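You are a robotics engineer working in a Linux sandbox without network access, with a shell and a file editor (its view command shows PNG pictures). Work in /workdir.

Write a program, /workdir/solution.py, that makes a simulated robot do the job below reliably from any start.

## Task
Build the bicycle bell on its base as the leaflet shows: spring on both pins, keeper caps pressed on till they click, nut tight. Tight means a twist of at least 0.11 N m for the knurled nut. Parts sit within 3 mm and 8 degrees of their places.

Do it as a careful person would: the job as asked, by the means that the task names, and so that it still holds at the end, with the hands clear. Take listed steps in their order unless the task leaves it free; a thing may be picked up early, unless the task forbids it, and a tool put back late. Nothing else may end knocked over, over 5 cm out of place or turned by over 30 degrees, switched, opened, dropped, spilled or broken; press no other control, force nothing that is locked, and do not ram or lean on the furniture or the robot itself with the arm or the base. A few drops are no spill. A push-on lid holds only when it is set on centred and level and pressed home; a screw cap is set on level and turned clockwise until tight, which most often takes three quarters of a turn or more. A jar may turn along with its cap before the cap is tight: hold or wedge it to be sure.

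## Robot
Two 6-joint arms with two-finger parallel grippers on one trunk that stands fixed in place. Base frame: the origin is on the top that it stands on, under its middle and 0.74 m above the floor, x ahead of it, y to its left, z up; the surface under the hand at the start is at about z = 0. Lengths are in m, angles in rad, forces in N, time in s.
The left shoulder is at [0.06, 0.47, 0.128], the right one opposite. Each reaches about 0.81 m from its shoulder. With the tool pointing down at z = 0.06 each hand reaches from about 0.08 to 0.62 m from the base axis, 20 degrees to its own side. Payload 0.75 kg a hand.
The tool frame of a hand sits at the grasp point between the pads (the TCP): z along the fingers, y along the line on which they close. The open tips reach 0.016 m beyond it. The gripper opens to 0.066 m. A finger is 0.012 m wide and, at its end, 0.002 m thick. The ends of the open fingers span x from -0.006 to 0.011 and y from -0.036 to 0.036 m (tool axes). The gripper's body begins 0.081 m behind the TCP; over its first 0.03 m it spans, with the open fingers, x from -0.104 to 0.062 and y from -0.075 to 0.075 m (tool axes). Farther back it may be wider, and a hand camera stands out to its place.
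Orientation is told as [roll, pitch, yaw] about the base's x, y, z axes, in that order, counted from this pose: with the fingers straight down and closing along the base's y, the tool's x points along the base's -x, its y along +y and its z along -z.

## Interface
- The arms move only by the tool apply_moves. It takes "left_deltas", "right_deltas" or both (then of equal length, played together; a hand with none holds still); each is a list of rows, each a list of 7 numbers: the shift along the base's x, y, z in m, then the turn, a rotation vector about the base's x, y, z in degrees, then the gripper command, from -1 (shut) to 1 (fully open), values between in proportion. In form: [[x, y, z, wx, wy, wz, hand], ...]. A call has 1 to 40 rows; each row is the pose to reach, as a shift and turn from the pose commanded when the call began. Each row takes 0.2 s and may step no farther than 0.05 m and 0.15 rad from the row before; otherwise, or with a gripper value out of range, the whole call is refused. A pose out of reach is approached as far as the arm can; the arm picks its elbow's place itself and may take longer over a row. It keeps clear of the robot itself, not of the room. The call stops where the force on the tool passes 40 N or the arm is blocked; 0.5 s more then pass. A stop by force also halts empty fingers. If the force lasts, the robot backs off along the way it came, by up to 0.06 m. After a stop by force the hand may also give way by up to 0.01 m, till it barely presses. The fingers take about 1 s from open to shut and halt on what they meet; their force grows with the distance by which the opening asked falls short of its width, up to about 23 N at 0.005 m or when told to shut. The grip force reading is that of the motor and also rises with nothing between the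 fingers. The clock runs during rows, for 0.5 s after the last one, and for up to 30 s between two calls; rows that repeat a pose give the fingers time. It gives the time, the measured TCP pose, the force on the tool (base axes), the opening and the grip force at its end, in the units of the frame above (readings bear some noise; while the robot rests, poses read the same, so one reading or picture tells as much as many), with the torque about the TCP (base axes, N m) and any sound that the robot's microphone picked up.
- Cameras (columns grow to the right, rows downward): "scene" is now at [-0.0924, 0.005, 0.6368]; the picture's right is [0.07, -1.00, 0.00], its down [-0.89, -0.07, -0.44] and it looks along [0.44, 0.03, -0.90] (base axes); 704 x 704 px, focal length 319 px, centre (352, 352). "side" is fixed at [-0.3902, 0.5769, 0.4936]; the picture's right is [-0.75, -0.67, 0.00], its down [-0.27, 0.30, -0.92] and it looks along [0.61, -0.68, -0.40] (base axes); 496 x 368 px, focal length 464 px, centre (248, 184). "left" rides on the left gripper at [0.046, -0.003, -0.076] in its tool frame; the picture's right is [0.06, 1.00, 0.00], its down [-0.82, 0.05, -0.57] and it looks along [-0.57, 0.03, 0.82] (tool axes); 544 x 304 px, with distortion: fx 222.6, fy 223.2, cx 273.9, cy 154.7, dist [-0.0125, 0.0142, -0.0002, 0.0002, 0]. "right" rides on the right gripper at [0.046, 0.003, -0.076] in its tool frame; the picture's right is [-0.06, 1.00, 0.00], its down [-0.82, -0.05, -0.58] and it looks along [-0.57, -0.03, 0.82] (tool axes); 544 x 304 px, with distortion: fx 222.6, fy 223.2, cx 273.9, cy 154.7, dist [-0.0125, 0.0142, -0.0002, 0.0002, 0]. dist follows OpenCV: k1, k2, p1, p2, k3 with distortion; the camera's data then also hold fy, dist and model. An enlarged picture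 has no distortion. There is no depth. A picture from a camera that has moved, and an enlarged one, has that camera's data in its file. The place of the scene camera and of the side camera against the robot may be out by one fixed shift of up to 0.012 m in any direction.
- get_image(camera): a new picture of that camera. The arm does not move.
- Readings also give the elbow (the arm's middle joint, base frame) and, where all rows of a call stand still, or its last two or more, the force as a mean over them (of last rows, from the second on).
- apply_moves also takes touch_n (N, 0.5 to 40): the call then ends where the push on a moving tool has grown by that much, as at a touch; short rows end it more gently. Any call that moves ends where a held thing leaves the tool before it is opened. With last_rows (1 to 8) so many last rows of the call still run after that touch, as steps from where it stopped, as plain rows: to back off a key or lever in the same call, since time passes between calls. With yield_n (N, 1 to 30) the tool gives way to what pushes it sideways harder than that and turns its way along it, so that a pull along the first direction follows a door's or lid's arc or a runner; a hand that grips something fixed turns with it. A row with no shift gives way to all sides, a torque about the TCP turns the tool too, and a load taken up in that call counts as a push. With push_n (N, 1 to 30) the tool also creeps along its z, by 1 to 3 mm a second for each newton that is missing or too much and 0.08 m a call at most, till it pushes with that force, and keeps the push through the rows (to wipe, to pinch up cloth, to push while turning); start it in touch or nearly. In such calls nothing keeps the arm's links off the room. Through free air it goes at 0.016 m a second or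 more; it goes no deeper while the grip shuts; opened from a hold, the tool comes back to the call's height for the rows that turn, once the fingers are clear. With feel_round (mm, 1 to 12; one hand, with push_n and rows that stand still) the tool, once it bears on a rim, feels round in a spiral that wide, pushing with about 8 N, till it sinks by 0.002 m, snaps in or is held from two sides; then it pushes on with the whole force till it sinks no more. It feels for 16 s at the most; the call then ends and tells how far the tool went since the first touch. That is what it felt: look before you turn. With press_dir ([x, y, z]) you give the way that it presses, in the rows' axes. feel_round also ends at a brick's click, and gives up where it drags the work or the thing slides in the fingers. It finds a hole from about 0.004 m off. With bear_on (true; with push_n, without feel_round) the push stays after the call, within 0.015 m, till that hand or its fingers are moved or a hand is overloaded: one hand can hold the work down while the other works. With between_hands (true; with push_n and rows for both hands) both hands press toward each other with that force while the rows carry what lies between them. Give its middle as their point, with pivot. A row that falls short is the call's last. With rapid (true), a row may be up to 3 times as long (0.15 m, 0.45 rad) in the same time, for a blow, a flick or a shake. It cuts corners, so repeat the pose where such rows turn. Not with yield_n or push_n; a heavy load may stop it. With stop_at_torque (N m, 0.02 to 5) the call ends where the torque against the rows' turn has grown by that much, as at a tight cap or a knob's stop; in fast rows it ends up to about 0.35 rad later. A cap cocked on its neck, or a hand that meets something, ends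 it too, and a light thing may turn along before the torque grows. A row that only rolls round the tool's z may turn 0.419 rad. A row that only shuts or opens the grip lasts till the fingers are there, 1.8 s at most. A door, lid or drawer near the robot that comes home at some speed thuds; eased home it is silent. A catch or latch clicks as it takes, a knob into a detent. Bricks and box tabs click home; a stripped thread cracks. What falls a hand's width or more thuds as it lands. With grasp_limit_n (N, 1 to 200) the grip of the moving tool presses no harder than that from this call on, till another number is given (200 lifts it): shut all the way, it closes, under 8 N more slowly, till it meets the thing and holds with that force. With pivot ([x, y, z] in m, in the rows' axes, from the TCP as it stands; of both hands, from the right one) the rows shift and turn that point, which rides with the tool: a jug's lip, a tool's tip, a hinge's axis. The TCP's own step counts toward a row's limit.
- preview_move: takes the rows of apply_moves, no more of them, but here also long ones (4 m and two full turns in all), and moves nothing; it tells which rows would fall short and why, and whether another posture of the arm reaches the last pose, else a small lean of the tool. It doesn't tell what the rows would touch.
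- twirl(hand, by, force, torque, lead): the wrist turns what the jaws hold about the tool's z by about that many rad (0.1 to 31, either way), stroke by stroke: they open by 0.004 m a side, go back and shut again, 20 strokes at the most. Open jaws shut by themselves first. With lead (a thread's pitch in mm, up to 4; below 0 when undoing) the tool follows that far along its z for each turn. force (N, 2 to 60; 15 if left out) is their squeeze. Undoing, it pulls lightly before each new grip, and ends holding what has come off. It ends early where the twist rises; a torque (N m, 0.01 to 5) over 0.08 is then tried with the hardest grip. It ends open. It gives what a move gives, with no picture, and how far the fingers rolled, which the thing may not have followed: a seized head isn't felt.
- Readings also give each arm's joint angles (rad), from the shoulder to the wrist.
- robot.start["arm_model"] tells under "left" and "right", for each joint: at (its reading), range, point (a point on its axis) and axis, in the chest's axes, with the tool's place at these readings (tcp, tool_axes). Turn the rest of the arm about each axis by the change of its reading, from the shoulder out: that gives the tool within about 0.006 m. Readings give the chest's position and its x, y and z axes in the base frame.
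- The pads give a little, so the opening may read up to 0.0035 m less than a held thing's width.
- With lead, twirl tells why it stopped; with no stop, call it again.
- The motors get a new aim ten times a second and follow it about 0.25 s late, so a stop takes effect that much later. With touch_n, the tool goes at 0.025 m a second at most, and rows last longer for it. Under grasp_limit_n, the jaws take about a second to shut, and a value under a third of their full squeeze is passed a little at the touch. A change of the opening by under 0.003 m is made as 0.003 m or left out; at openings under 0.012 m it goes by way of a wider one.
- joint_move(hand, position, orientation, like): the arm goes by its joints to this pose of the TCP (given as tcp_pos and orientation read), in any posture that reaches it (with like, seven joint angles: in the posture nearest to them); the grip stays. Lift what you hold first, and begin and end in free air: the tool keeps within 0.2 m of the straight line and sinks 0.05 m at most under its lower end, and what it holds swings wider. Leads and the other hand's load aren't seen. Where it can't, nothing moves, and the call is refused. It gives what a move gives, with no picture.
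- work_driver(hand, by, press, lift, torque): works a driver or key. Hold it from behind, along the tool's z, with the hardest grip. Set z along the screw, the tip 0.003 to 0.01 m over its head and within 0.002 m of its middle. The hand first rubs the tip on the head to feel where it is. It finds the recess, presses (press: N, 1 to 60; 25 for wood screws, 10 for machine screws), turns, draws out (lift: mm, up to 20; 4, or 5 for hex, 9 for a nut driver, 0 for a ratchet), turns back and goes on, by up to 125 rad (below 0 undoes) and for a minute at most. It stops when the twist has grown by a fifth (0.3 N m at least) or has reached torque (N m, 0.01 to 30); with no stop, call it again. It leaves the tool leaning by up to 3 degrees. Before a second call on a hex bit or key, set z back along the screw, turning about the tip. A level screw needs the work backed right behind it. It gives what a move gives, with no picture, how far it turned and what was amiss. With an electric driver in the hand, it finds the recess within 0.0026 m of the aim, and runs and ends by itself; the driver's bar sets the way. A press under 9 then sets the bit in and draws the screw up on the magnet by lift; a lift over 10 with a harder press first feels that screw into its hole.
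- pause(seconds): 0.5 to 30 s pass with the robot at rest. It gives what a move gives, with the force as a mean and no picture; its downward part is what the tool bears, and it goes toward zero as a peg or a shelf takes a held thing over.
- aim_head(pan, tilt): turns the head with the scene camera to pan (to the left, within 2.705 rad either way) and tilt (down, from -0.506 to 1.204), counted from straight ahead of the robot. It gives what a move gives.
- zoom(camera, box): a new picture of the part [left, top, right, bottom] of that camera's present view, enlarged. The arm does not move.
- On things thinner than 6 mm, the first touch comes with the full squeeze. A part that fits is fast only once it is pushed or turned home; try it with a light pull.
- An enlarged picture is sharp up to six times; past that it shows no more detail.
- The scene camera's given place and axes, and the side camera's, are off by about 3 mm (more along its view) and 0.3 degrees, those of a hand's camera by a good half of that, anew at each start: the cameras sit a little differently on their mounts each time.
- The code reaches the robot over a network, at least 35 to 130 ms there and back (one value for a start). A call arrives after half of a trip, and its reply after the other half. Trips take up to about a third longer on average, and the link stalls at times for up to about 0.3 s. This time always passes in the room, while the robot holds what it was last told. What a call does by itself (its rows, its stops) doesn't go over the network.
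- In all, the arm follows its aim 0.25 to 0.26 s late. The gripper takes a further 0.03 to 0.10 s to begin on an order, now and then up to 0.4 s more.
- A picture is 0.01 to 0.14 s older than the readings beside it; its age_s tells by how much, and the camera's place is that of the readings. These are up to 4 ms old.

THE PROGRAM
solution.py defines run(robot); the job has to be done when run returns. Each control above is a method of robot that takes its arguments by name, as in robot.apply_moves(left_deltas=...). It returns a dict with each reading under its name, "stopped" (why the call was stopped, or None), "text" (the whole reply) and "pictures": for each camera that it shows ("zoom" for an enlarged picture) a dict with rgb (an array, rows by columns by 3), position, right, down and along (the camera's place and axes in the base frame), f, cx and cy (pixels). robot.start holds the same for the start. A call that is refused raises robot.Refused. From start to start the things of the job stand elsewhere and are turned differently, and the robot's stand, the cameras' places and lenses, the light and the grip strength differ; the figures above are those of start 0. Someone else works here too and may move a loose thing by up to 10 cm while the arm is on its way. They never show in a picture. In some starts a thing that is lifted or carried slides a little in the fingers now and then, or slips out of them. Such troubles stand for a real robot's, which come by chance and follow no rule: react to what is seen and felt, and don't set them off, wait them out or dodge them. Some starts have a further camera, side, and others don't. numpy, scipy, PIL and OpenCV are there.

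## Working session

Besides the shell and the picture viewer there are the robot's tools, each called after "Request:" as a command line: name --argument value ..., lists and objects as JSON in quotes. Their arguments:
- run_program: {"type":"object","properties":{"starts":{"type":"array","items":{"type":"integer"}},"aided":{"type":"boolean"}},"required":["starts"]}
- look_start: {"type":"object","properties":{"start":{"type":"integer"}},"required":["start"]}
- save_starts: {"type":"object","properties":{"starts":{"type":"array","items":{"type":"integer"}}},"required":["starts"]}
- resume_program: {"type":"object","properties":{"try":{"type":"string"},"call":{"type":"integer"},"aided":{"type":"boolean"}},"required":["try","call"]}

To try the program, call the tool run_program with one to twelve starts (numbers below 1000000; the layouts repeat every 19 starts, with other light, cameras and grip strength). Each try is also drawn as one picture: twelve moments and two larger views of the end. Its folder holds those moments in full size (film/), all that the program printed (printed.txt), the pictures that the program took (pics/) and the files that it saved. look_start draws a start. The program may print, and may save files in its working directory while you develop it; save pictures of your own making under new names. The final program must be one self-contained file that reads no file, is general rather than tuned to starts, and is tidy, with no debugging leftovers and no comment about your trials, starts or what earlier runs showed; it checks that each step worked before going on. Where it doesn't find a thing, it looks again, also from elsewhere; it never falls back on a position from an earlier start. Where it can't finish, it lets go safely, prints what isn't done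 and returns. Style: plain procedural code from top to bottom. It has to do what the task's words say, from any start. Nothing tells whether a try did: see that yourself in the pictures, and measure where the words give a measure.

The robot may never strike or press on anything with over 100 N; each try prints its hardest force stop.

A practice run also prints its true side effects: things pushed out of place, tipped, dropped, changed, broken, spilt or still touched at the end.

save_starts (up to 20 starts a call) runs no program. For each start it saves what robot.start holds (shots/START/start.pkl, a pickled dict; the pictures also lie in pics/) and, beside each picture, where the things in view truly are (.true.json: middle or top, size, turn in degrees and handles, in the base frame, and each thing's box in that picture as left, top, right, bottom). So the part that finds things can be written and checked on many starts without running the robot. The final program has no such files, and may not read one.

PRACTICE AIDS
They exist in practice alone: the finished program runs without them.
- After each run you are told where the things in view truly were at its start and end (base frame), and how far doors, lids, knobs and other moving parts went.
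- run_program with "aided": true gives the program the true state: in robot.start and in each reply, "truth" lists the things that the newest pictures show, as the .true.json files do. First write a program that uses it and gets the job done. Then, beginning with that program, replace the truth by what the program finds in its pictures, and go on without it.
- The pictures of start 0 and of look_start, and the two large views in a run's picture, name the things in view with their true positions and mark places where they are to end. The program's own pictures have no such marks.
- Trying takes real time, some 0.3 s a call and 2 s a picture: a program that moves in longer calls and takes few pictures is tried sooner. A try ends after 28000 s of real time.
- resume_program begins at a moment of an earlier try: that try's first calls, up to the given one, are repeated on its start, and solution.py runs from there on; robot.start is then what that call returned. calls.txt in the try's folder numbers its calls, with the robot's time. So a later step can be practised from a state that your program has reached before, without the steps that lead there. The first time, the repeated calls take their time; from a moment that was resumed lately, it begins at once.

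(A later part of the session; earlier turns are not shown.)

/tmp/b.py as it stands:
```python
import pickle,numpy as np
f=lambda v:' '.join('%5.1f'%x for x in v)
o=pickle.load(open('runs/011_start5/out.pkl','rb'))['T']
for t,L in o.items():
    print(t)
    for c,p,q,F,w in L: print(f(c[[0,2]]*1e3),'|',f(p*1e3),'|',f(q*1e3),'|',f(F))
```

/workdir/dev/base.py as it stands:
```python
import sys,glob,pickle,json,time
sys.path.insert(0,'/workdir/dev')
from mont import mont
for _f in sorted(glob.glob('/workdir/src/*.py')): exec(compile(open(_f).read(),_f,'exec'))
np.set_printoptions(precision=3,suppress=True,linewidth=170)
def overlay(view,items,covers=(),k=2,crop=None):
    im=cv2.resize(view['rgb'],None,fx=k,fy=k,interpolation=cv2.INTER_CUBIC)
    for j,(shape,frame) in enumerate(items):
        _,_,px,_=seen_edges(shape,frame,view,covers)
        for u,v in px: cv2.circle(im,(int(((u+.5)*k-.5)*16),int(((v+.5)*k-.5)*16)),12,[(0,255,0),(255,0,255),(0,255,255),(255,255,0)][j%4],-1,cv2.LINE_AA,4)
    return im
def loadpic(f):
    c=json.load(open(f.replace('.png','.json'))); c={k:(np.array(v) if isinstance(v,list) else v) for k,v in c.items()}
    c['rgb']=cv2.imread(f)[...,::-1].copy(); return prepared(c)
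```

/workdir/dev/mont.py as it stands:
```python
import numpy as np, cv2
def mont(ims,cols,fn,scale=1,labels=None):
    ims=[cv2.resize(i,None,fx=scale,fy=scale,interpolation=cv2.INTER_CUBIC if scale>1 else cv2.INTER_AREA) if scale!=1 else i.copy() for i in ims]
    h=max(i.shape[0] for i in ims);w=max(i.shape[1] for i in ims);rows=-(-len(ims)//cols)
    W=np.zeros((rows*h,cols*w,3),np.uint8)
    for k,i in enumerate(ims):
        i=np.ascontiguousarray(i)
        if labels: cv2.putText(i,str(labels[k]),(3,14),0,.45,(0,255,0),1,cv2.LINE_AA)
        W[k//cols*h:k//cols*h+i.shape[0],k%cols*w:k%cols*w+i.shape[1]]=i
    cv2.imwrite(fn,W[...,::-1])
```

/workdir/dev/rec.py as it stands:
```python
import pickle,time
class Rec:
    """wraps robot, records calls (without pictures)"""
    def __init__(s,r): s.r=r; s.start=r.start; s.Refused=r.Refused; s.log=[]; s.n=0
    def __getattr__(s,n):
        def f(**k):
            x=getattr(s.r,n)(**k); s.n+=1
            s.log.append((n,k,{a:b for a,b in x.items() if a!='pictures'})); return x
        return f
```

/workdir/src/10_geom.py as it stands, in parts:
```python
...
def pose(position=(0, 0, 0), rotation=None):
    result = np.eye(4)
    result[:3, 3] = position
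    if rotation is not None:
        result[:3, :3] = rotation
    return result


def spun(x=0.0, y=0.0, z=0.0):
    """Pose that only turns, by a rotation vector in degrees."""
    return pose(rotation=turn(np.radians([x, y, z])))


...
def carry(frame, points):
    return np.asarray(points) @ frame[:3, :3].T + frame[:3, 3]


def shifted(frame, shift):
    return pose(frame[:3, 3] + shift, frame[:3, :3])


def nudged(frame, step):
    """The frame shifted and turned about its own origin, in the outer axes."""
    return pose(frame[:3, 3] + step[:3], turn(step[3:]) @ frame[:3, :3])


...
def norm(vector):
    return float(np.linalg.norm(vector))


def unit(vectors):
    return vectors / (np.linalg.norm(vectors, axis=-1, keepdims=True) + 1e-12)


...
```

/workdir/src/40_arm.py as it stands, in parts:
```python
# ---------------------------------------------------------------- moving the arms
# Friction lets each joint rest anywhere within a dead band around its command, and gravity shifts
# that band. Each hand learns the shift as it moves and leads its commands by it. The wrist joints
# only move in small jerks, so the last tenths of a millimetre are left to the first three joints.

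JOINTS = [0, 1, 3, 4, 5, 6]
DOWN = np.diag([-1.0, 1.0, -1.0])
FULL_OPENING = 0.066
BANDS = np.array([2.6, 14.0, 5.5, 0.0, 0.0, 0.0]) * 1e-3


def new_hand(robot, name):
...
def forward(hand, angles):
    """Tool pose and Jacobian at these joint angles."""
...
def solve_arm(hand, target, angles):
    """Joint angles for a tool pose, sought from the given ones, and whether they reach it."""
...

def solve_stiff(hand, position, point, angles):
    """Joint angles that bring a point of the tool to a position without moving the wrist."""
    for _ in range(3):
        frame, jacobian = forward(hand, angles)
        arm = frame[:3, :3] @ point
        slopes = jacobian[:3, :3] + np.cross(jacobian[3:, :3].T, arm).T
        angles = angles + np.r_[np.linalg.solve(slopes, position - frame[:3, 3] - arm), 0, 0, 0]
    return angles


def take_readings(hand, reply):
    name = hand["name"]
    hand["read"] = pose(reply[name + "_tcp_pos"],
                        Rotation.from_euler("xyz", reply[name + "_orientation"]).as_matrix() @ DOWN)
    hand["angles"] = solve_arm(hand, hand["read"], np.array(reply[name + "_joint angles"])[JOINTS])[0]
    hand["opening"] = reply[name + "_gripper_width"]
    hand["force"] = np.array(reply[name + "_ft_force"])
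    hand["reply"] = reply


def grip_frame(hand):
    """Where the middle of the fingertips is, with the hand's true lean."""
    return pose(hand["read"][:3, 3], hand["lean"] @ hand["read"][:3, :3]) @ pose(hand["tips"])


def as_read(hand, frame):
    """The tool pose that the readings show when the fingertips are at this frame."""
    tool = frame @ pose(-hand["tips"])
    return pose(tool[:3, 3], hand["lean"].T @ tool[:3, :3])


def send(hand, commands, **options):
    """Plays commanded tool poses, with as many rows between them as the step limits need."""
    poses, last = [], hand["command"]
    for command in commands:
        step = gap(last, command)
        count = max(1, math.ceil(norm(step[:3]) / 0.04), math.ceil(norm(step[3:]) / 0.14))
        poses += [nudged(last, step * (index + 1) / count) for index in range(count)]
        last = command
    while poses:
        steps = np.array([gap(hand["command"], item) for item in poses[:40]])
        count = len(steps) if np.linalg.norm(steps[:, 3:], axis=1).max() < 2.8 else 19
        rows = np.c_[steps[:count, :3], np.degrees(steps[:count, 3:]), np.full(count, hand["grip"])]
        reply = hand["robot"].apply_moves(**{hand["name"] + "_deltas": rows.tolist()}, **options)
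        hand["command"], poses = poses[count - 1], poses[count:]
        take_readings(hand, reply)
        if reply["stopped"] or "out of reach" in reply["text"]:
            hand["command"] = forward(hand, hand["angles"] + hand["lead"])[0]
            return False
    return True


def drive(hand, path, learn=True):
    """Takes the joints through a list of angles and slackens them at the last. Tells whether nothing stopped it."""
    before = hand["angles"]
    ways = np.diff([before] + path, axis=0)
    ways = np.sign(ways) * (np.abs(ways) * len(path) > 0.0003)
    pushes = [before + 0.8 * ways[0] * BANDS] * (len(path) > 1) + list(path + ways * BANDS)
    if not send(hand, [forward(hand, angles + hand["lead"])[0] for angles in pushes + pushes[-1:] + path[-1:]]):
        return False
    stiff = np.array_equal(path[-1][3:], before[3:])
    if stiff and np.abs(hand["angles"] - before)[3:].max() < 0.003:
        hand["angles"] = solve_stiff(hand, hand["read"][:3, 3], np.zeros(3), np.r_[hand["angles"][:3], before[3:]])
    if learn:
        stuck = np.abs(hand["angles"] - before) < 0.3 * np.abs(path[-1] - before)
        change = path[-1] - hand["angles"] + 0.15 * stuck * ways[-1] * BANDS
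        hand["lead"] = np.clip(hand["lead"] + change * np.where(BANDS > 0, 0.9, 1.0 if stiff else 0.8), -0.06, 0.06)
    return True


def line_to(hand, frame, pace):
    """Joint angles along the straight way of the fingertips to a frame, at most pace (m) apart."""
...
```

```bash
cd /workdir; python /tmp/b.py
```

```text
zero
  0.0   0.0 |   0.4  -1.1  -9.2 |  -1.6  32.3 -19.5   9.4  27.3   2.4 |  10.3  -0.2   2.3
  0.0   0.0 |   0.3  -1.1  -9.1 |  -1.7  32.0 -19.3   9.4  27.4   2.3 |   9.3  -0.4   1.6
  0.0   0.0 |   0.2  -1.0  -9.0 |  -1.8  30.0 -16.6   9.4  24.7   2.1 |   9.0  -0.4   1.5
  0.0   0.0 |   0.2  -1.0  -8.9 |  -1.8  30.0 -16.9   9.4  25.0   2.1 |   8.8  -0.7   0.9
  0.0   0.0 |   0.1  -1.0  -8.9 |  -1.9  29.7 -16.4   9.4  24.8   2.0 |   9.1  -0.1   1.5
  0.0   0.0 |  -0.0  -0.8  -8.6 |  -2.3  29.3 -16.7   9.4  25.6   1.6 |   7.6   0.1   1.4
  0.0   0.0 |  -0.0  -0.8  -8.5 |  -2.3  29.3 -17.0   9.4  25.9   1.6 |   7.1  -0.3   0.3
  0.0   0.0 |  -0.1  -0.8  -8.4 |  -2.4  28.9 -16.8   9.4  26.1   1.5 |   6.5   0.4   1.0
  0.0   0.0 |  -0.1  -0.8  -8.3 |  -2.4  29.0 -17.2   9.4  26.4   1.5 |   7.2   0.1   1.5
  0.0   0.0 |  -0.2  -0.7  -8.2 |  -2.5  27.8 -15.7   9.4  25.1   1.4 |   7.0   0.1   0.8
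rad
  0.4   0.0 |  -0.2  -0.7  -8.1 |  -2.5  27.8 -16.1   9.4  25.4   1.4 |   6.6  -1.0   0.4
  0.8   0.0 |  -0.2  -0.9  -8.0 |  -2.0  27.8 -16.3   9.4  25.7   1.9 |   1.7   0.1  -0.6
  1.2   0.0 |  -0.2  -0.8  -7.7 |  -2.2  28.0 -17.8   9.4  26.9   1.7 |   1.2   0.2   0.0
  1.6   0.0 |  -0.1  -0.8  -7.5 |  -2.4  28.3 -18.8   9.4  27.7   1.5 |   3.0  -0.5  -1.5
  2.0   0.0 |  -0.1  -0.5  -7.4 |  -2.9  26.7 -16.8   9.4  25.2   1.0 |   2.5   0.3  -0.7
  2.4   0.0 |  -0.0  -0.4  -7.1 |  -3.1  27.0 -18.2   9.4  26.4   0.9 |  -2.7  -0.4  -2.7
  2.8   0.0 |   0.1  -0.4  -6.9 |  -3.6  26.0 -17.3  10.5  24.5   0.4 |  -2.2  -0.3  -3.3
  3.2   0.0 |   1.1  -0.4  -4.6 |  -3.1  26.5 -25.9   9.6  27.6   0.8 |  -2.8   0.3  -1.9
  3.6   0.0 |   1.2  -0.5  -4.4 |  -3.0  26.9 -27.2   9.6  28.5   1.0 |  -2.6   0.1  -1.7
  4.0   0.0 |   1.8  -0.3  -3.2 |  -3.5  26.4 -30.5   9.6  28.2   0.5 |  -6.0  -0.1  -3.4
  4.4   0.0 |   1.9  -0.2  -3.0 |  -3.7  26.6 -31.5   9.6  29.1   0.3 |  -5.0  -0.8  -3.5
  4.8   0.0 |   1.9  -0.2  -2.8 |  -3.7  25.0 -29.7   9.6  26.8   0.3 |  -4.4  -0.5  -3.5
  5.2   0.0 |   2.2  -0.3  -0.4 |  -3.6  24.4 -36.8   9.7  31.5   0.4 |  -6.5   0.5  -3.9
  5.6   0.0 |   2.3  -0.2  -0.3 |  -3.6  25.0 -38.1   9.7  32.2   0.4 |  -1.7  -0.5  -1.1
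  6.0   0.0 |   2.5  -0.2   0.1 |  -3.6  26.1 -41.1   9.7  34.2   0.4 |  -7.0   0.1  -4.5
  6.4   0.0 |   2.5  -0.1   0.2 |  -3.9  25.1 -39.9   9.7  33.0   0.1 |  -6.8  -0.5  -3.1
  6.0   0.0 |   2.6  -0.2   0.3 |  -3.8  25.5 -40.9   9.7  33.5   0.2 |  -6.4   0.2  -2.9
  5.6   0.0 |   2.7  -0.1   0.4 |  -3.9  26.1 -42.1   9.7  34.2   0.2 |  -6.0   0.1  -3.8
  5.2   0.0 |   2.7  -0.1   0.5 |  -3.9  26.1 -42.5   9.7  34.5   0.2 |   0.8  -0.2   1.1
  4.8   0.0 |   2.7  -0.1   0.5 |  -3.9  26.1 -42.5   9.7  34.5   0.2 |   0.2   0.3  -0.6
  4.4   0.0 |   2.7  -0.1   0.4 |  -3.9  26.1 -42.1   9.7  34.2   0.2 |   3.2  -0.4   1.3
  4.0   0.0 |   2.7  -0.1   0.4 |  -3.9  26.1 -42.1   9.7  34.2   0.2 |   2.4   0.4   1.4
  3.6   0.0 |   2.6  -0.1   0.3 |  -4.0  25.7 -41.2   9.7  33.6   0.1 |   2.2   0.2   1.1
  3.2   0.0 |   2.4  -0.1   0.0 |  -3.8  25.3 -39.6   9.7  33.4   0.2 |   5.6   0.8   2.7
  2.8   0.0 |   1.6  -0.4  -2.5 |  -3.2  27.4 -34.4   9.6  33.1   1.8 |   7.1  -0.4   2.7
  2.4   0.0 |   1.6  -0.4  -2.5 |  -3.2  27.4 -34.4   9.6  33.1   1.8 |   3.2   0.2   0.4
  2.0   0.0 |   1.6  -0.3  -2.5 |  -3.5  25.6 -31.6   9.6  30.1   0.5 |   3.8  -0.2   0.8
  1.6   0.0 |   1.1  -0.2  -3.9 |  -3.7  26.4 -28.1   9.5  29.8   0.3 |   7.2   0.2   2.6
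  1.2   0.0 |   1.1  -0.2  -3.8 |  -3.7  26.4 -28.4   9.5  30.2   0.3 |   3.1  -0.5   0.5
  0.8   0.0 |   0.3  -0.2  -5.3 |  -4.1  25.3 -21.6  10.5  27.5  -0.1 |   9.1   0.2   2.4
  0.4   0.0 |   0.2  -0.1  -5.4 |  -4.2  24.9 -20.6  10.5  26.9  -0.2 |   5.2   0.0   1.4
  0.0   0.0 |   0.2  -0.1  -5.3 |  -4.2  24.9 -21.0  10.5  27.3  -0.2 |   6.4  -0.2   1.8
 -0.4   0.0 |  -0.4  -0.1  -7.0 |  -3.8  25.5 -16.1   9.4  25.8   0.1 |   9.8   0.8   2.6
 -0.8   0.0 |  -0.5  -0.1  -7.0 |  -3.7  24.9 -15.2   9.4  25.5   0.2 |   9.3   0.4   2.8
 -1.2   0.0 |  -0.5  -0.1  -7.0 |  -3.7  24.9 -15.2   9.4  25.5   0.2 |   8.2  -0.5   2.9
 -1.6   0.0 |  -1.0  -0.1  -7.7 |  -4.2  23.8 -11.1  10.4  23.5  -0.2 |  10.5  -0.4   2.4
down
 -1.6  -1.5 |  -1.2  -0.2  -9.0 |  -4.0  22.0  -4.0  10.4  17.2  -0.1 |   9.5  -0.3   2.4
 -1.6  -3.0 |  -1.0  -0.1 -10.1 |  -4.2  22.7  -1.3  10.4  13.9  -0.3 |   9.2   0.7   2.6
 -1.6  -4.5 |  -1.5  -0.2 -12.5 |  -3.5  22.6   6.8   9.4   8.7   0.3 |  10.5   0.8   2.2
 -1.6  -6.0 |  -1.4  -0.2 -13.0 |  -3.6  21.5  10.2   9.4   4.5   1.1 |  10.5  -0.4   2.4
 -1.6  -7.5 |  -1.6  -0.1 -14.8 |  -3.8  20.7  17.4   9.4  -2.0   0.9 |   9.6   0.5   2.4
 -1.6  -9.0 |  -1.4  -0.2 -16.9 |  -3.6  21.3  23.5   9.4  -8.6   1.0 |  10.1  -1.0   3.3
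 -1.6 -10.5 |  -1.5  -0.0 -18.6 |  -4.0  20.8  30.0   9.4 -14.6   0.6 |   8.6   1.1   2.1
 -1.6 -12.0 |  -1.9  -0.2 -19.5 |  -4.1  21.1  32.5  10.3 -15.4  -0.5 |   9.9   0.8   2.9
 -1.6 -13.5 |  -2.0   0.0 -20.9 |  -4.5  19.9  39.1  10.3 -21.8  -1.0 |   9.8  -0.4   1.5
 -1.6 -15.0 |  -2.1   0.1 -23.2 |  -4.7  20.1  46.5  10.3 -28.3  -1.2 |  10.5   0.9   2.6
 -1.6 -16.5 |  -2.2  -0.1 -24.4 |  -4.2  20.1  50.4  10.3 -32.3  -0.8 |   9.5  -0.3   3.2
 -1.6 -18.0 |  -2.2   0.0 -26.2 |  -4.5  19.3  57.6  10.3 -39.7  -1.2 |  10.1  -0.9   1.3
 -1.6 -19.5 |  -2.1   0.1 -26.6 |  -4.2  18.3  60.4   9.4 -43.6  -0.9 |   9.0  -0.0   2.3
 -1.6 -21.0 |  -1.8  -0.1 -27.8 |  -3.8  19.5  62.7   9.4 -47.0  -0.6 |   9.0  -0.5   1.4
 -1.6 -22.5 |  -2.2  -0.1 -30.2 |  -3.8  20.0  70.0   9.3 -52.7  -0.6 |   9.0  -0.6   1.3
 -1.6 -24.0 |  -2.5   0.2 -31.3 |  -4.4  19.0  75.1   9.3 -56.9  -1.3 |   8.4  -0.0   2.0
 -1.6 -25.5 |  -2.0   0.2 -31.6 |  -3.5  19.2  75.7   7.4 -59.8  -0.4 |   9.0   1.2   2.5
 -1.6 -27.0 |  -2.5  -0.0 -33.1 |  -3.1  17.7  83.1   7.4 -65.7  -0.0 |   8.0  -0.6   2.0
 -1.6 -28.5 |  -2.7   0.2 -35.1 |  -3.6  17.3  90.4   7.4 -72.6  -0.6 |   9.9   0.5   2.1
 -1.6 -30.0 |  -2.3   0.2 -35.6 |  -4.1  16.5  93.3   8.5 -77.6   0.8 |   8.3   0.4   1.7
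up
 -1.6 -20.0 |  -4.3   0.2 -31.7 |  -4.7  17.2  79.5  10.2 -52.5  -1.5 |  -0.4  -0.0  -3.8
 -1.6 -10.0 |  -3.5  -0.1 -20.0 |  -4.1  16.3  41.7  10.3 -17.9  -0.6 |  -1.7   0.1  -4.3
 -1.6   0.0 |  -3.7  -0.2  -9.7 |  -3.2  14.0  10.9   8.4  13.2   0.6 |  -1.1  -0.4  -3.6
down5
 -1.6  -5.0 |  -2.6   0.0 -10.1 |  -3.7  14.7  11.0   8.4   7.4   0.0 |   8.9  -0.8   3.1
 -1.6 -10.0 |  -1.6  -0.2 -14.3 |  -3.2  15.7  23.4   8.5  -9.0   0.3 |   7.3   0.7   2.8
 -1.6 -15.0 |  -2.7  -0.0 -19.8 |  -3.6  13.8  44.8   8.4 -25.5  -0.2 |   9.6  -1.5   2.8
 -1.6 -20.0 |  -2.8  -0.1 -26.2 |  -3.5  13.8  66.3   8.4 -46.9  -0.3 |   8.2   0.4   2.6
 -1.6 -25.0 |  -2.5   0.2 -29.2 |  -4.1  14.5  75.1   8.4 -57.4  -1.0 |   7.9  -0.2   2.3
 -1.6 -30.0 |  -2.8   0.0 -34.7 |  -3.7  14.6  93.3   8.4 -75.7  -0.7 |   8.2   0.6   2.3
```

```bash
cd /workdir
python - <<'E'
s=open('/workdir/src/40_arm.py').read()
a=s.index('def solve_stiff'); b=s.index('def take_readings'); s=s[:a]+s[b:]
s=s[:s.index('def send(')]
s=s.replace('''# Friction lets each joint rest anywhere within a dead band around its command, and gravity shifts
# that band. Each hand learns the shift as it moves and leads its commands by it. The wrist joints
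# only move in small jerks, so the last tenths of a millimetre are left to the first three joints.
''','''# Friction and gravity keep the tool some millimetres off its command. The offset is steady while
# the tool goes down, so exact places are reached from above, and each hand learns its offset on the way.
''').replace('BANDS = np.array([2.6, 14.0, 5.5, 0.0, 0.0, 0.0]) * 1e-3\n','WAIST_PLAY = 0.0028\n')
s+='''def send(hand, commands, **options):
    """Plays commanded tool poses, with as many rows between them as the step limits need."""
    poses, last = [], hand["command"]
    for command in commands:
        step = gap(last, command)
        count = max(1, math.ceil(norm(step[:3]) / 0.04), math.ceil(norm(step[3:]) / 0.14))
        poses += [nudged(last, step * (index + 1) / count) for index in range(count)]
        last = command
    while poses:
        steps = np.array([gap(hand["command"], item) for item in poses[:40]])
        count = len(steps) if np.linalg.norm(steps[:, 3:], axis=1).max() < 2.8 else 19
        rows = np.c_[steps[:count, :3], np.degrees(steps[:count, 3:]), np.full(count, hand["grip"])]
        reply = hand["robot"].apply_moves(**{hand["name"] + "_deltas": rows.tolist()}, **options)
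        hand["command"], poses = poses[count - 1], poses[count:]
        take_readings(hand, reply)
        if reply["stopped"] or "out of reach" in reply["text"]:
            hand["command"] = nudged(hand["read"], hand["lead"])
            return False
    return True


def glide(hand, frame, pace=0.02):
    """Moves the fingertips straight to a frame, by at most pace (m) a row."""
    start = hand["command"]
    step = gap(start, nudged(as_read(hand, frame), hand["lead"]))
    count = max(1, math.ceil(norm(step[:3]) / pace))
    return send(hand, [nudged(start, step * min(1, (index + 1) / count)) for index in range(count + 1)])


def sink(hand, frame, point=np.zeros(3), last=2.0 * MM):
    """Lowers the fingertips to a frame in shrinking steps, steering by the readings.

    Gives how far a point of the grip frame ends beside its place and above it."""
    goal = carry(frame, point)
    radius = (goal - hand["pivots"][0]) * [1, 1, 0]
    across = unit(np.cross([0, 0, 1], radius))
    play, level, stalls = np.zeros(3), None, 0
    for _ in range(30):
        here = grip_frame(hand)
        miss, askew = goal - carry(here, point), gap(here, frame)[3:]
        height = -miss[2]
        stalls = stalls + 1 if level is not None and level - height < 0.3 * MM else 0
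        if height < 0.4 * last or stalls > 6:
            break
        step = height if height < 1.4 * last else max(last, 0.35 * height)
        gain = 1.0 if level is None else 0.7 if height > 8 * MM else 0.5
        if height < 8 * MM or norm(askew) < 0.006:
            askew = np.zeros(3)
        elif level is not None:
            askew = 0.8 * askew
        swing = across * WAIST_PLAY * norm(radius) * np.clip(miss @ across / (0.6 * MM), -1, 1)
        shift = gain * miss * [1, 1, 0] - [0, 0, step] + swing - play - np.cross(askew, here[:3, :3] @ (hand["tips"] + point))
        play, level = swing, height
        if not send(hand, [nudged(hand["command"], np.r_[shift, askew])] * (2 if norm(shift) > 4 * MM else 1)):
            break
        hand["lead"] = np.clip(gap(hand["read"], shifted(hand["command"], -play)), -0.06, 0.06)
        if DEBUG: print('   %.1f'%(step*1e3),(goal-carry(grip_frame(hand),point))*1e3,np.degrees(gap(grip_frame(hand),frame)[3:]),file=DEBUG)
    miss = goal - carry(grip_frame(hand), point)
    return norm(miss[:2]), -miss[2]
'''
open('/workdir/src/40_arm.py','w').write(s)
E
cat > solution.py <<'E'
exec(open('/workdir/dev/base.py').read())
from rec import Rec
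def run(robot):
    global DEBUG; DEBUG=open('dbg.txt','w')
    robot=Rec(robot); H={n:new_hand(robot,n) for n in('left','right')}; out=dict(start={k:v for k,v in robot.start.items() if k!='pictures'},T=[])
    def travel(h,F):
        q=solve_arm(h,as_read(h,F),np.r_[h['angles'][0],0,1.3,0,1.7,h['angles'][5]])[0]; q0=h['angles']; n=int(np.abs(q-q0).max()/.1)+2
        s=np.r_[np.linspace(0,1,n+1)[1:],1]; s=s*s*(3-2*s)
        send(h,[nudged(forward(h,q0+(q-q0)*k)[0],h['lead']) for k in s])
    for h in H.values(): travel(h,pose([.26,.47*h['side'],.24],DOWN))
    for h in H.values():
        sd=h['side']
        for p,yaw,lean in(([.25,.27,.08],-40,0),([.25,.1,.15],-90,0),([.22,-.03,.15],10,0),([.26,-.1,.15],-90,-25),([.3,.5,.01],0,0)):
            F=pose(np.array(p)*[1,sd,1],spun(z=yaw*sd)[:3,:3]@DOWN)@spun(y=lean); print(p,file=DEBUG)
            if p[2]<.05: travel(h,shifted(F,[0,0,.15]))
            travel(h,shifted(F,[0,0,.035])); e0=gap(grip_frame(h),shifted(F,[0,0,.035])); n0=robot.n
            a=sink(h,shifted(F,[0,0,.01])); n=robot.n-n0; b=sink(h,F); m=robot.n-n0-n; G=grip_frame(h)
            send(h,[h['command']]*(1 if p[2]>.05 else 10),push_n=3,press_dir=[0,0,-1]); c=gap(G,grip_frame(h)); print(h['reply']['text'][-900:],file=DEBUG)
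            print(h['name'][0],np.round(e0[:3]*1e3),n,np.round(np.array(a)*1e3,1),m,np.round(np.array(b)*1e3,1),'%.1f'%np.degrees(norm(gap(G,F)[3:])),np.round(c[:3]*1e3,1),np.round(h['lead']*1e3))
            h['command']=nudged(h['read'],h['lead']); glide(h,shifted(F,[0,0,.03]))
        travel(h,pose([.26,.47*h['side'],.24],DOWN))
    out['log']=robot.log; pickle.dump(out,open('out.pkl','wb')); DEBUG.close()
E
```

```text
(no output)
```

Request:
run_program --starts '[5,12]' --aided true

```text
start 5: the program ran to its end; ended at 164 s after 132 calls; force stops 0; side effects: none; picture: runs/012_start5/film.png
truly, at the start (base frame, m): thumb lever middle [0.162, 0.212, 0.032], turned -88.0 degrees; return spring middle [0.172, 0.115, 0.025], turned -88.0 degrees; step gear middle [0.074, 0.217, 0.027], turned -88.0 degrees; bell rotor middle [0.136, 0.037, 0.014], turned -72.0 degrees; striker ring middle [0.18, -0.198, 0.025], turned -55.0 degrees; striker ring middle [0.211, -0.243, 0.025], turned -55.0 degrees; bell dome middle [0.35, -0.207, 0.032], turned -140.0 degrees; keeper cap middle [0.24, -0.284, 0.024], turned -55.0 degrees; keeper cap middle [0.266, -0.321, 0.024], turned -55.0 degrees; knurled nut middle [0.133, -0.02, 0.007], turned 89.0 degrees; dome board middle [0.265, -0.224, 0.013], turned -55.0 degrees; leaflet middle [0.547, 0.124, 0.133], turned -90.0 degrees; gear board middle [0.126, 0.163, 0.016], turned -88.0 degrees
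truly, at the end (base frame, m): thumb lever middle [0.162, 0.212, 0.032], turned -88.0 degrees; return spring middle [0.172, 0.115, 0.025], turned -88.0 degrees; step gear middle [0.074, 0.217, 0.027], turned -88.0 degrees; bell rotor middle [0.136, 0.037, 0.014], turned -72.0 degrees; striker ring middle [0.18, -0.198, 0.025], turned -55.0 degrees; striker ring middle [0.211, -0.243, 0.025], turned -55.0 degrees; bell dome middle [0.35, -0.207, 0.032], turned -140.0 degrees; keeper cap middle [0.24, -0.284, 0.024], turned -55.0 degrees; keeper cap middle [0.266, -0.321, 0.024], turned -55.0 degrees; knurled nut middle [0.133, -0.02, 0.007], turned 89.0 degrees; dome board middle [0.265, -0.224, 0.013], turned -55.0 degrees; gear board middle [0.126, 0.163, 0.016], turned -88.0 degrees; stock pack middle [0.622, -0.52, 0.03], turned -98.0 degrees
l [  1.  -2. -10.] 8 [ 0.5 -0.8] 4 [0.4 0. ] 0.3 [-0.   0.1 -1.4] [  2.  -2. -11.  22.  -7.   2.]
l [-1. -3.  6.] 5 [0.2 0.3] 5 [ 0.3 -0.2] 0.3 [ 0.   0.3 -1.3] [  0.  -2.  -3.  -9. -32.   7.]
l [-1.  0. -1.] 4 [ 0.9 -0.9] 1 [ 2.  -5.8] 1.2 [-0.1  0.3 -2.7] [ -1.  -0.  14. -28.  -2.  -1.]
l [3. 1. 4.] 6 [ 0.7 -0. ] 4 [ 0.7 -0.5] 0.2 [ 0.2 -0.3  0. ] [ -0.  -0.  19. -45. -41.  10.]
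l [  1.  -1. -29.] 8 [0.7 0.3] 4 [0.1 0.3] 0.1 [ 1.   0.2 -9.3] [  1.  -2. -10.  25.   6.   3.]
r [ 1.  2. -6.] 7 [ 0.4 -0.1] 4 [0.3 0.4] 0.3 [ 0.3  0.2 -1.6] [  1.   1.  -7. -17.   1.  -1.]
r [-0.  2.  6.] 5 [0.5 0. ] 3 [0.5 0.6] 0.3 [ 0.1  0.1 -0.3] [  0.   0.   4.  13. -26.  -2.]
r [-2.  2. -3.] 6 [ 0.5 -2.2] 2 [ 0.4 -1.1] 1.4 [-0.1  0.1 -2.5] [-0.  1.  7. 17.  4.  4.]
r [ 2. -2. 18.] 4 [ 0.7 -0.5] 4 [0.3 0.1] 0.5 [-0.  -0.2 -1.4] [ -1.   0.  24.  46. -35.  -5.]
r [  1.   1. -31.] 8 [0.3 0.6] 4 [0.3 0. ] 0.2 [ 0.4  0.1 -8.6] [ -0.   2.  -7. -15.   9.   2.]

start 12: the program ran to its end; ended at 169 s after 133 calls; force stops 0; side effects: none; picture: runs/012_start12/film.png
truly, at the start (base frame, m): thumb lever middle [0.359, 0.171, 0.032], turned -129.0 degrees; return spring middle [0.303, 0.091, 0.025], turned -129.0 degrees; step gear middle [0.295, 0.233, 0.027], turned -129.0 degrees; bell rotor middle [0.213, -0.084, 0.013], turned -10.0 degrees; striker ring middle [0.15, -0.198, 0.025], turned -98.0 degrees; striker ring middle [0.142, -0.253, 0.025], turned -98.0 degrees; bell dome middle [0.296, -0.203, 0.027], turned -61.0 degrees; keeper cap middle [0.135, -0.302, 0.024], turned -98.0 degrees; keeper cap middle [0.129, -0.347, 0.024], turned -98.0 degrees; knurled nut middle [0.057, -0.221, 0.008], turned 39.0 degrees; gear board middle [0.3, 0.158, 0.016], turned -129.0 degrees; dome board middle [0.195, -0.275, 0.013], turned -98.0 degrees; leaflet middle [0.62, -0.027, 0.133], turned -93.0 degrees
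truly, at the end (base frame, m): thumb lever middle [0.359, 0.171, 0.032], turned -129.0 degrees; return spring middle [0.303, 0.091, 0.025], turned -129.0 degrees; step gear middle [0.295, 0.233, 0.027], turned -129.0 degrees; bell rotor middle [0.213, -0.084, 0.013], turned -10.0 degrees; striker ring middle [0.15, -0.198, 0.025], turned -98.0 degrees; striker ring middle [0.142, -0.253, 0.025], turned -98.0 degrees; bell dome middle [0.296, -0.203, 0.027], turned -61.0 degrees; keeper cap middle [0.135, -0.302, 0.024], turned -98.0 degrees; keeper cap middle [0.129, -0.347, 0.024], turned -98.0 degrees; knurled nut middle [0.057, -0.221, 0.008], turned 39.0 degrees; dome board middle [0.195, -0.275, 0.013], turned -98.0 degrees; gear board middle [0.3, 0.158, 0.016], turned -129.0 degrees
l [ -0.  -3. -10.] 7 [ 0.6 -0.7] 4 [0.8 0.7] 0.3 [ 0.3 -0.6 -1.2] [  2.  -2. -11.  22.  -6.  -3.]
l [ 1. -4.  8.] 5 [0.6 0.1] 5 [0.5 0.5] 0.3 [ 0.1 -0.4 -0.3] [  0.  -3.  -3.  -9. -29.   3.]
l [-0. -1.  1.] 4 [ 0.5 -1.9] 1 [ 0.8 -7.6] 1.2 [-0.1  1.  -0.7] [  1.  -2.  17. -33.  -1.  -1.]
l [-1.  1.  5.] 5 [ 1.6 -0. ] 5 [ 0.3 -0.3] 0.4 [-0.1 -0.1 -0.9] [ -1.  -2.  20. -41. -33.   1.]
l [  2.  -0. -27.] 8 [0.2 0.5] 4 [0.4 0.1] 0.3 [-0.1  0.4 -9.2] [ 0. -3. -9. 25.  9. -2.]
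r [ 1.  1. -6.] 7 [ 0.2 -0.2] 4 [0.4 0.2] 0.1 [ 0.1  0.1 -1. ] [  1.  -0.  -7. -17.   4.  -1.]
r [1. 2. 6.] 5 [ 0.4 -1.1] 4 [0.2 0.5] 0.2 [ 0.   0.3 -0.3] [  1.  -1.   2.   6. -24.   1.]
r [-2.  0.  1.] 5 [ 0.4 -3.5] 2 [ 0.4 -0.3] 1.2 [ 0.1  0.5 -0.7] [ 2. -2. 10. 18.  6. -1.]
r [-1. -1. 17.] 4 [0.7 0. ] 6 [0.4 0.7] 0.5 [ 0.1  0.2 -0.3] [ -0.  -1.  22.  33. -29.  -6.]
r [  0.   0. -26.] 8 [ 0.3 -0.1] 4 [0.3 0.4] 0.2 [ 0.1  0.2 -8.7] [  1.   0.  -4. -13.  10.   2.]
```

```bash
cd /workdir; grep -v -E '^(left|right|chest|head|clock)' runs/012_start12/dbg.txt | cut -c1-250 | head -64; python - <<'E'
import pickle
o=pickle.load(open('/workdir/runs/012_start12/out.pkl','rb'))
L=[x for n,k,x in o['log'] if 'push_n' in k]; print(L[4]['text'][-700:]); print([k for k in L[4]])
E
```

```text
[0.25, 0.27, 0.08]
   12.1 [  1.297   0.865 -23.4  ] [ 0.233 -0.346  0.164]
   8.2 [  0.034  -0.428 -15.6  ] [-0.102  0.235  0.107]
   5.5 [ 0.994  0.443 -9.5  ] [-0.205  0.023  0.107]
   3.3 [-0.353  0.461 -6.3  ] [-0.139  0.191  0.107]
   2.2 [-0.253  0.761 -4.3  ] [-0.139  0.191  0.107]
   2.0 [ 0.059  0.151 -2.6  ] [-0.175  0.147  0.107]
   2.6 [-0.341  0.551  0.7  ] [-0.175  0.147  0.107]
   3.3 [ 0.547 -0.339 -6.3  ] [-0.139  0.191  0.107]
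   2.2 [ 0.347 -0.639 -4.1  ] [-0.139  0.191  0.107]
   2.0 [ 0.359 -0.449 -2.9  ] [-0.175  0.147  0.107]
   2.0 [ 0.347 -0.739 -0.7  ] [-0.139  0.191  0.107]
[0.25, 0.1, 0.15]
   6.0 [ -0.332   3.748 -12.5  ] [0.172 0.114 0.183]
   4.4 [-0.484  1.052 -5.4  ] [-0.172 -0.057  0.298]
   2.0 [-0.452  0.452 -3.   ] [-0.172 -0.171  0.298]
   2.0 [-0.452  0.452 -0.9  ] [-0.172 -0.171  0.298]
   0.9 [-0.452  0.352 -0.1  ] [-0.172 -0.171  0.298]
   3.5 [ 0.048 -0.248 -6.2  ] [-0.172 -0.171  0.298]
   2.2 [ 0.048 -0.348 -4.5  ] [-0.172 -0.171  0.298]
   2.0 [-0.084  0.168 -3.7  ] [-0.115 -0.057  0.298]
   2.0 [ 0.116 -0.332 -1.5  ] [-0.115 -0.057  0.298]
   1.5 [ 0.116 -0.532 -0.5  ] [-0.115 -0.057  0.298]
[0.22, -0.03, 0.15]
   8.3 [  2.958   0.66  -14.4  ] [-0.143  0.149 -0.027]
   5.0 [ -2.356   0.939 -11.2  ] [ 0.139  0.199 -0.084]
   3.9 [-0.517  1.216 -3.5  ] [-0.302  0.063 -0.084]
   2.0 [0.002 0.505 1.899] [-0.697 -0.007 -0.085]
   2.8 [0.49  0.675 7.596] [-1.165 -0.323 -0.083]
[0.26, -0.1, 0.15]
   7.2 [ -0.851   0.513 -12.777] [-0.191 -0.156  0.084]
   4.5 [ 1.049 -0.887 -9.177] [-0.191 -0.156  0.084]
   3.2 [-0.983 -0.628 -8.404] [0.039 0.104 0.364]
   2.9 [ 0.847  0.313 -2.177] [-0.191  0.156 -0.118]
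   2.2 [-1.179 -1.016  0.037] [-0.305  0.26  -0.109]
   3.5 [-0.558  0.071 -9.104] [ 0.038  0.104 -0.266]
   3.2 [-0.214 -0.786 -3.577] [-0.191 -0.105 -0.341]
   2.0 [-0.114 -0.657 -2.09 ] [-0.076 -0.104 -0.341]
   2.1 [-0.114 -0.343 -2.297] [-0.019 -0.104 -0.341]
   2.3 [-0.246  0.086  0.29 ] [ 0.096  0.    -0.389]
[0.3, 0.5, 0.01]
   18.1 [ -0.78    0.464 -34.   ] [0.229 0.286 0.058]
   11.9 [  0.252  -0.236 -22.   ] [0.229 0.172 0.058]
   7.7 [ -0.668  -0.436 -14.8  ] [ 0.229 -0.115  0.057]
   5.2 [ 0.332  0.364 -9.7  ] [ 0.229 -0.115  0.057]
   3.4 [-0.136  0.364 -6.4  ] [ 0.229 -0.229  0.057]
   2.2 [-0.068 -0.136 -4.4  ] [ 0.229 -0.115  0.057]
   2.0 [-0.568 -0.136 -2.3  ] [ 0.229 -0.115  0.057]
   2.3 [-0.168 -0.036 -0.5  ] [ 0.229 -0.115  0.057]
   3.7 [-0.868 -0.236 -6.   ] [ 0.229 -0.115  0.057]
   2.1 [ 0.364  0.364 -4.6  ] [ 0.229 -0.229  0.057]
   2.0 [ 0.164  0.364 -2.7  ] [ 0.229 -0.229  0.057]
   2.7 [-0.068  0.364 -0.1  ] [ 0.229 -0.115  0.057]
[0.25, 0.27, 0.08]
   10.9 [  1.1  -0.4 -21.3] [ 0.     0.    -0.164]
   7.5 [ -0.4  -0.2 -14.1] [ 0.     0.    -0.107]
   4.9 [ 0.  -0.2 -8.8] [ 0.     0.    -0.107]
   3.1 [-0.2 -0.6 -6. ] [ 0.     0.    -0.107]
   2.1 [-0.1 -0.3 -3.8] [ 0.     0.    -0.107]
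   2.0 [-0.1 -0.3 -1.8] [ 0.     0.    -0.107]
   1.8 [ 0.1 -0.2  0.2] [ 0.     0.    -0.107]
   3.4 [ 0.3  0.4 -6.8] [ 0.     0.    -0.107]
   2.4 [-0.2  0.  -4.7] [ 0.     0.    -0.107]
   2.0 [-0.7  0.2 -1.3] [ 0.     0.    -0.107]

left_gripper_width: 0.066
left_gripper_force: 0.0
left_joint angles: [-0.126, -0.086, 0.0, 2.457, 0.003, 0.771, -0.131]
left_elbow: [0.0931, 0.4741, 0.432]
right_tcp_pos: [0.2594, -0.469, 0.2589]
right_orientation: [0.007, 0.004, -0.003]
right_ft_force: [0.6, 0.0, 0.3]
right_mean force: [0.63, 0.1, -0.06]
right_ft_torque: [0.01, -0.01, -0.02]
right_gripper_width: 0.066
right_gripper_force: 0.1
right_joint angles: [-0.002, -0.518, 0.0, 1.953, 0.007, 1.71, 0.002]
right_elbow: [-0.037, -0.4701, 0.4179]
left joints allow a turn about the tool's z of: [2.793, -3.142]
chest position: [0.0, 0.0, 0.1281]
chest axes: [[1.0, 0.0, 0.0], [0.0, 1.0, 0.0], [0.0, 0.0, 1.0]]
head pan, tilt: [-0.113, 1.065]
['stopped', 'text', 'clock', 'left_tcp_pos', 'left_orientation', 'left_ft_force', 'left_mean force', 'left_ft_torque', 'left_gripper_width', 'left_gripper_force', 'left_joint angles', 'left_elbow', 'right_tcp_pos', 'right_orientation', 'right_ft_force', 'right_mean force', 'right_ft_torque', 'right_gripper_width', 'right_gripper_force', 'right_joint angles', 'right_elbow', "left joints allow a turn about the tool's z of", 'chest position', 'chest axes', 'head pan, tilt', 'truth']
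```

```bash
cd /workdir
python - <<'E'
exec(open('/workdir/dev/base.py').read())
o=pickle.load(open('runs/007_start15/out.pkl','rb'))
P=[p['rgb'] for t,p in o['pics']]
cv2.imwrite('pics/a.png',np.vstack([np.hstack(P[:2]),np.hstack(P[2:4])])[...,::-1])
E
```

```text
(no output)
```

View /workdir/pics/a.png

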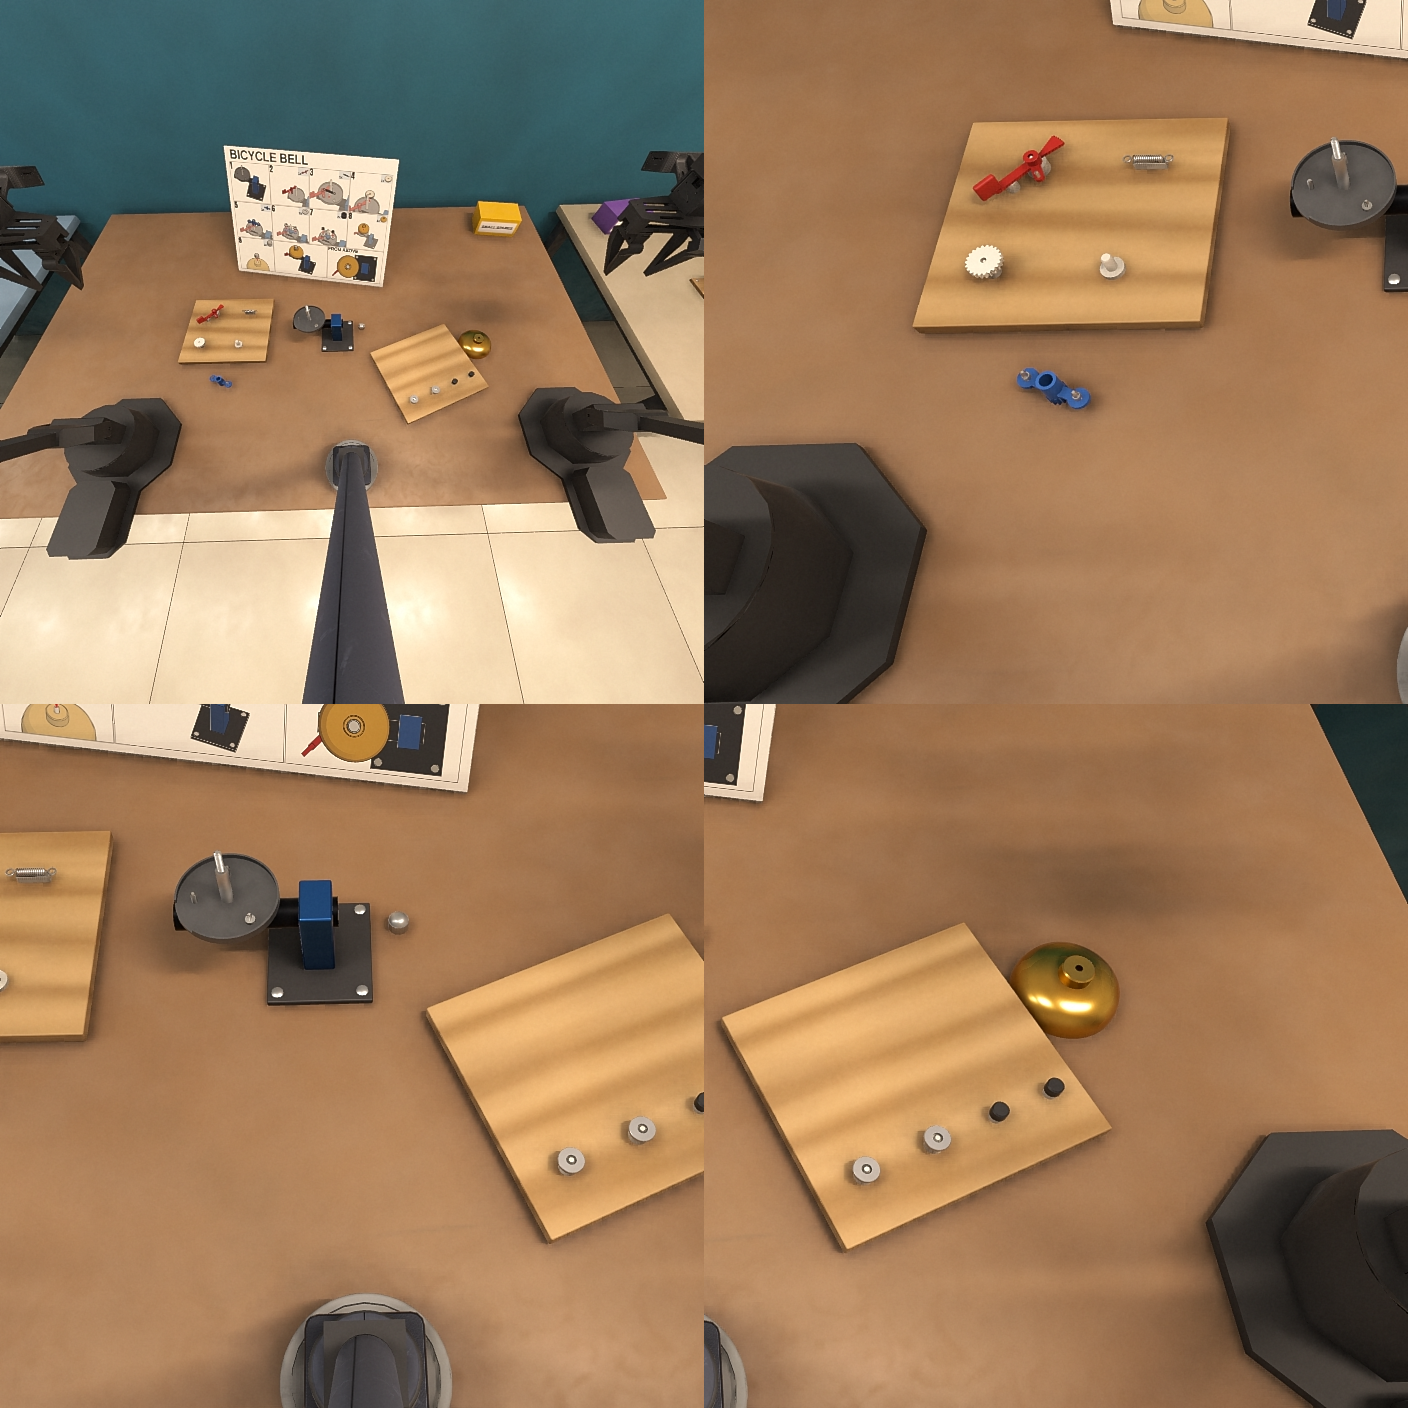

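```bash
cd /workdir; python - <<'E'
import cv2,numpy as np
ims=[cv2.imread(f'shots/{s}/pics/000_scene.png')[170:520,90:620] for s in range(19)]; ims.append(ims[0]*0)
ims=[cv2.putText(cv2.resize(i,None,fx=.72,fy=.72,interpolation=cv2.INTER_AREA),str(k),(4,22),0,.8,(0,255,0),2) for k,i in enumerate(ims)]
cv2.imwrite('pics/a.png',np.vstack([np.hstack(ims[i:i+4]) for i in range(0,20,4)]))
E
```

```text
(no output)
```

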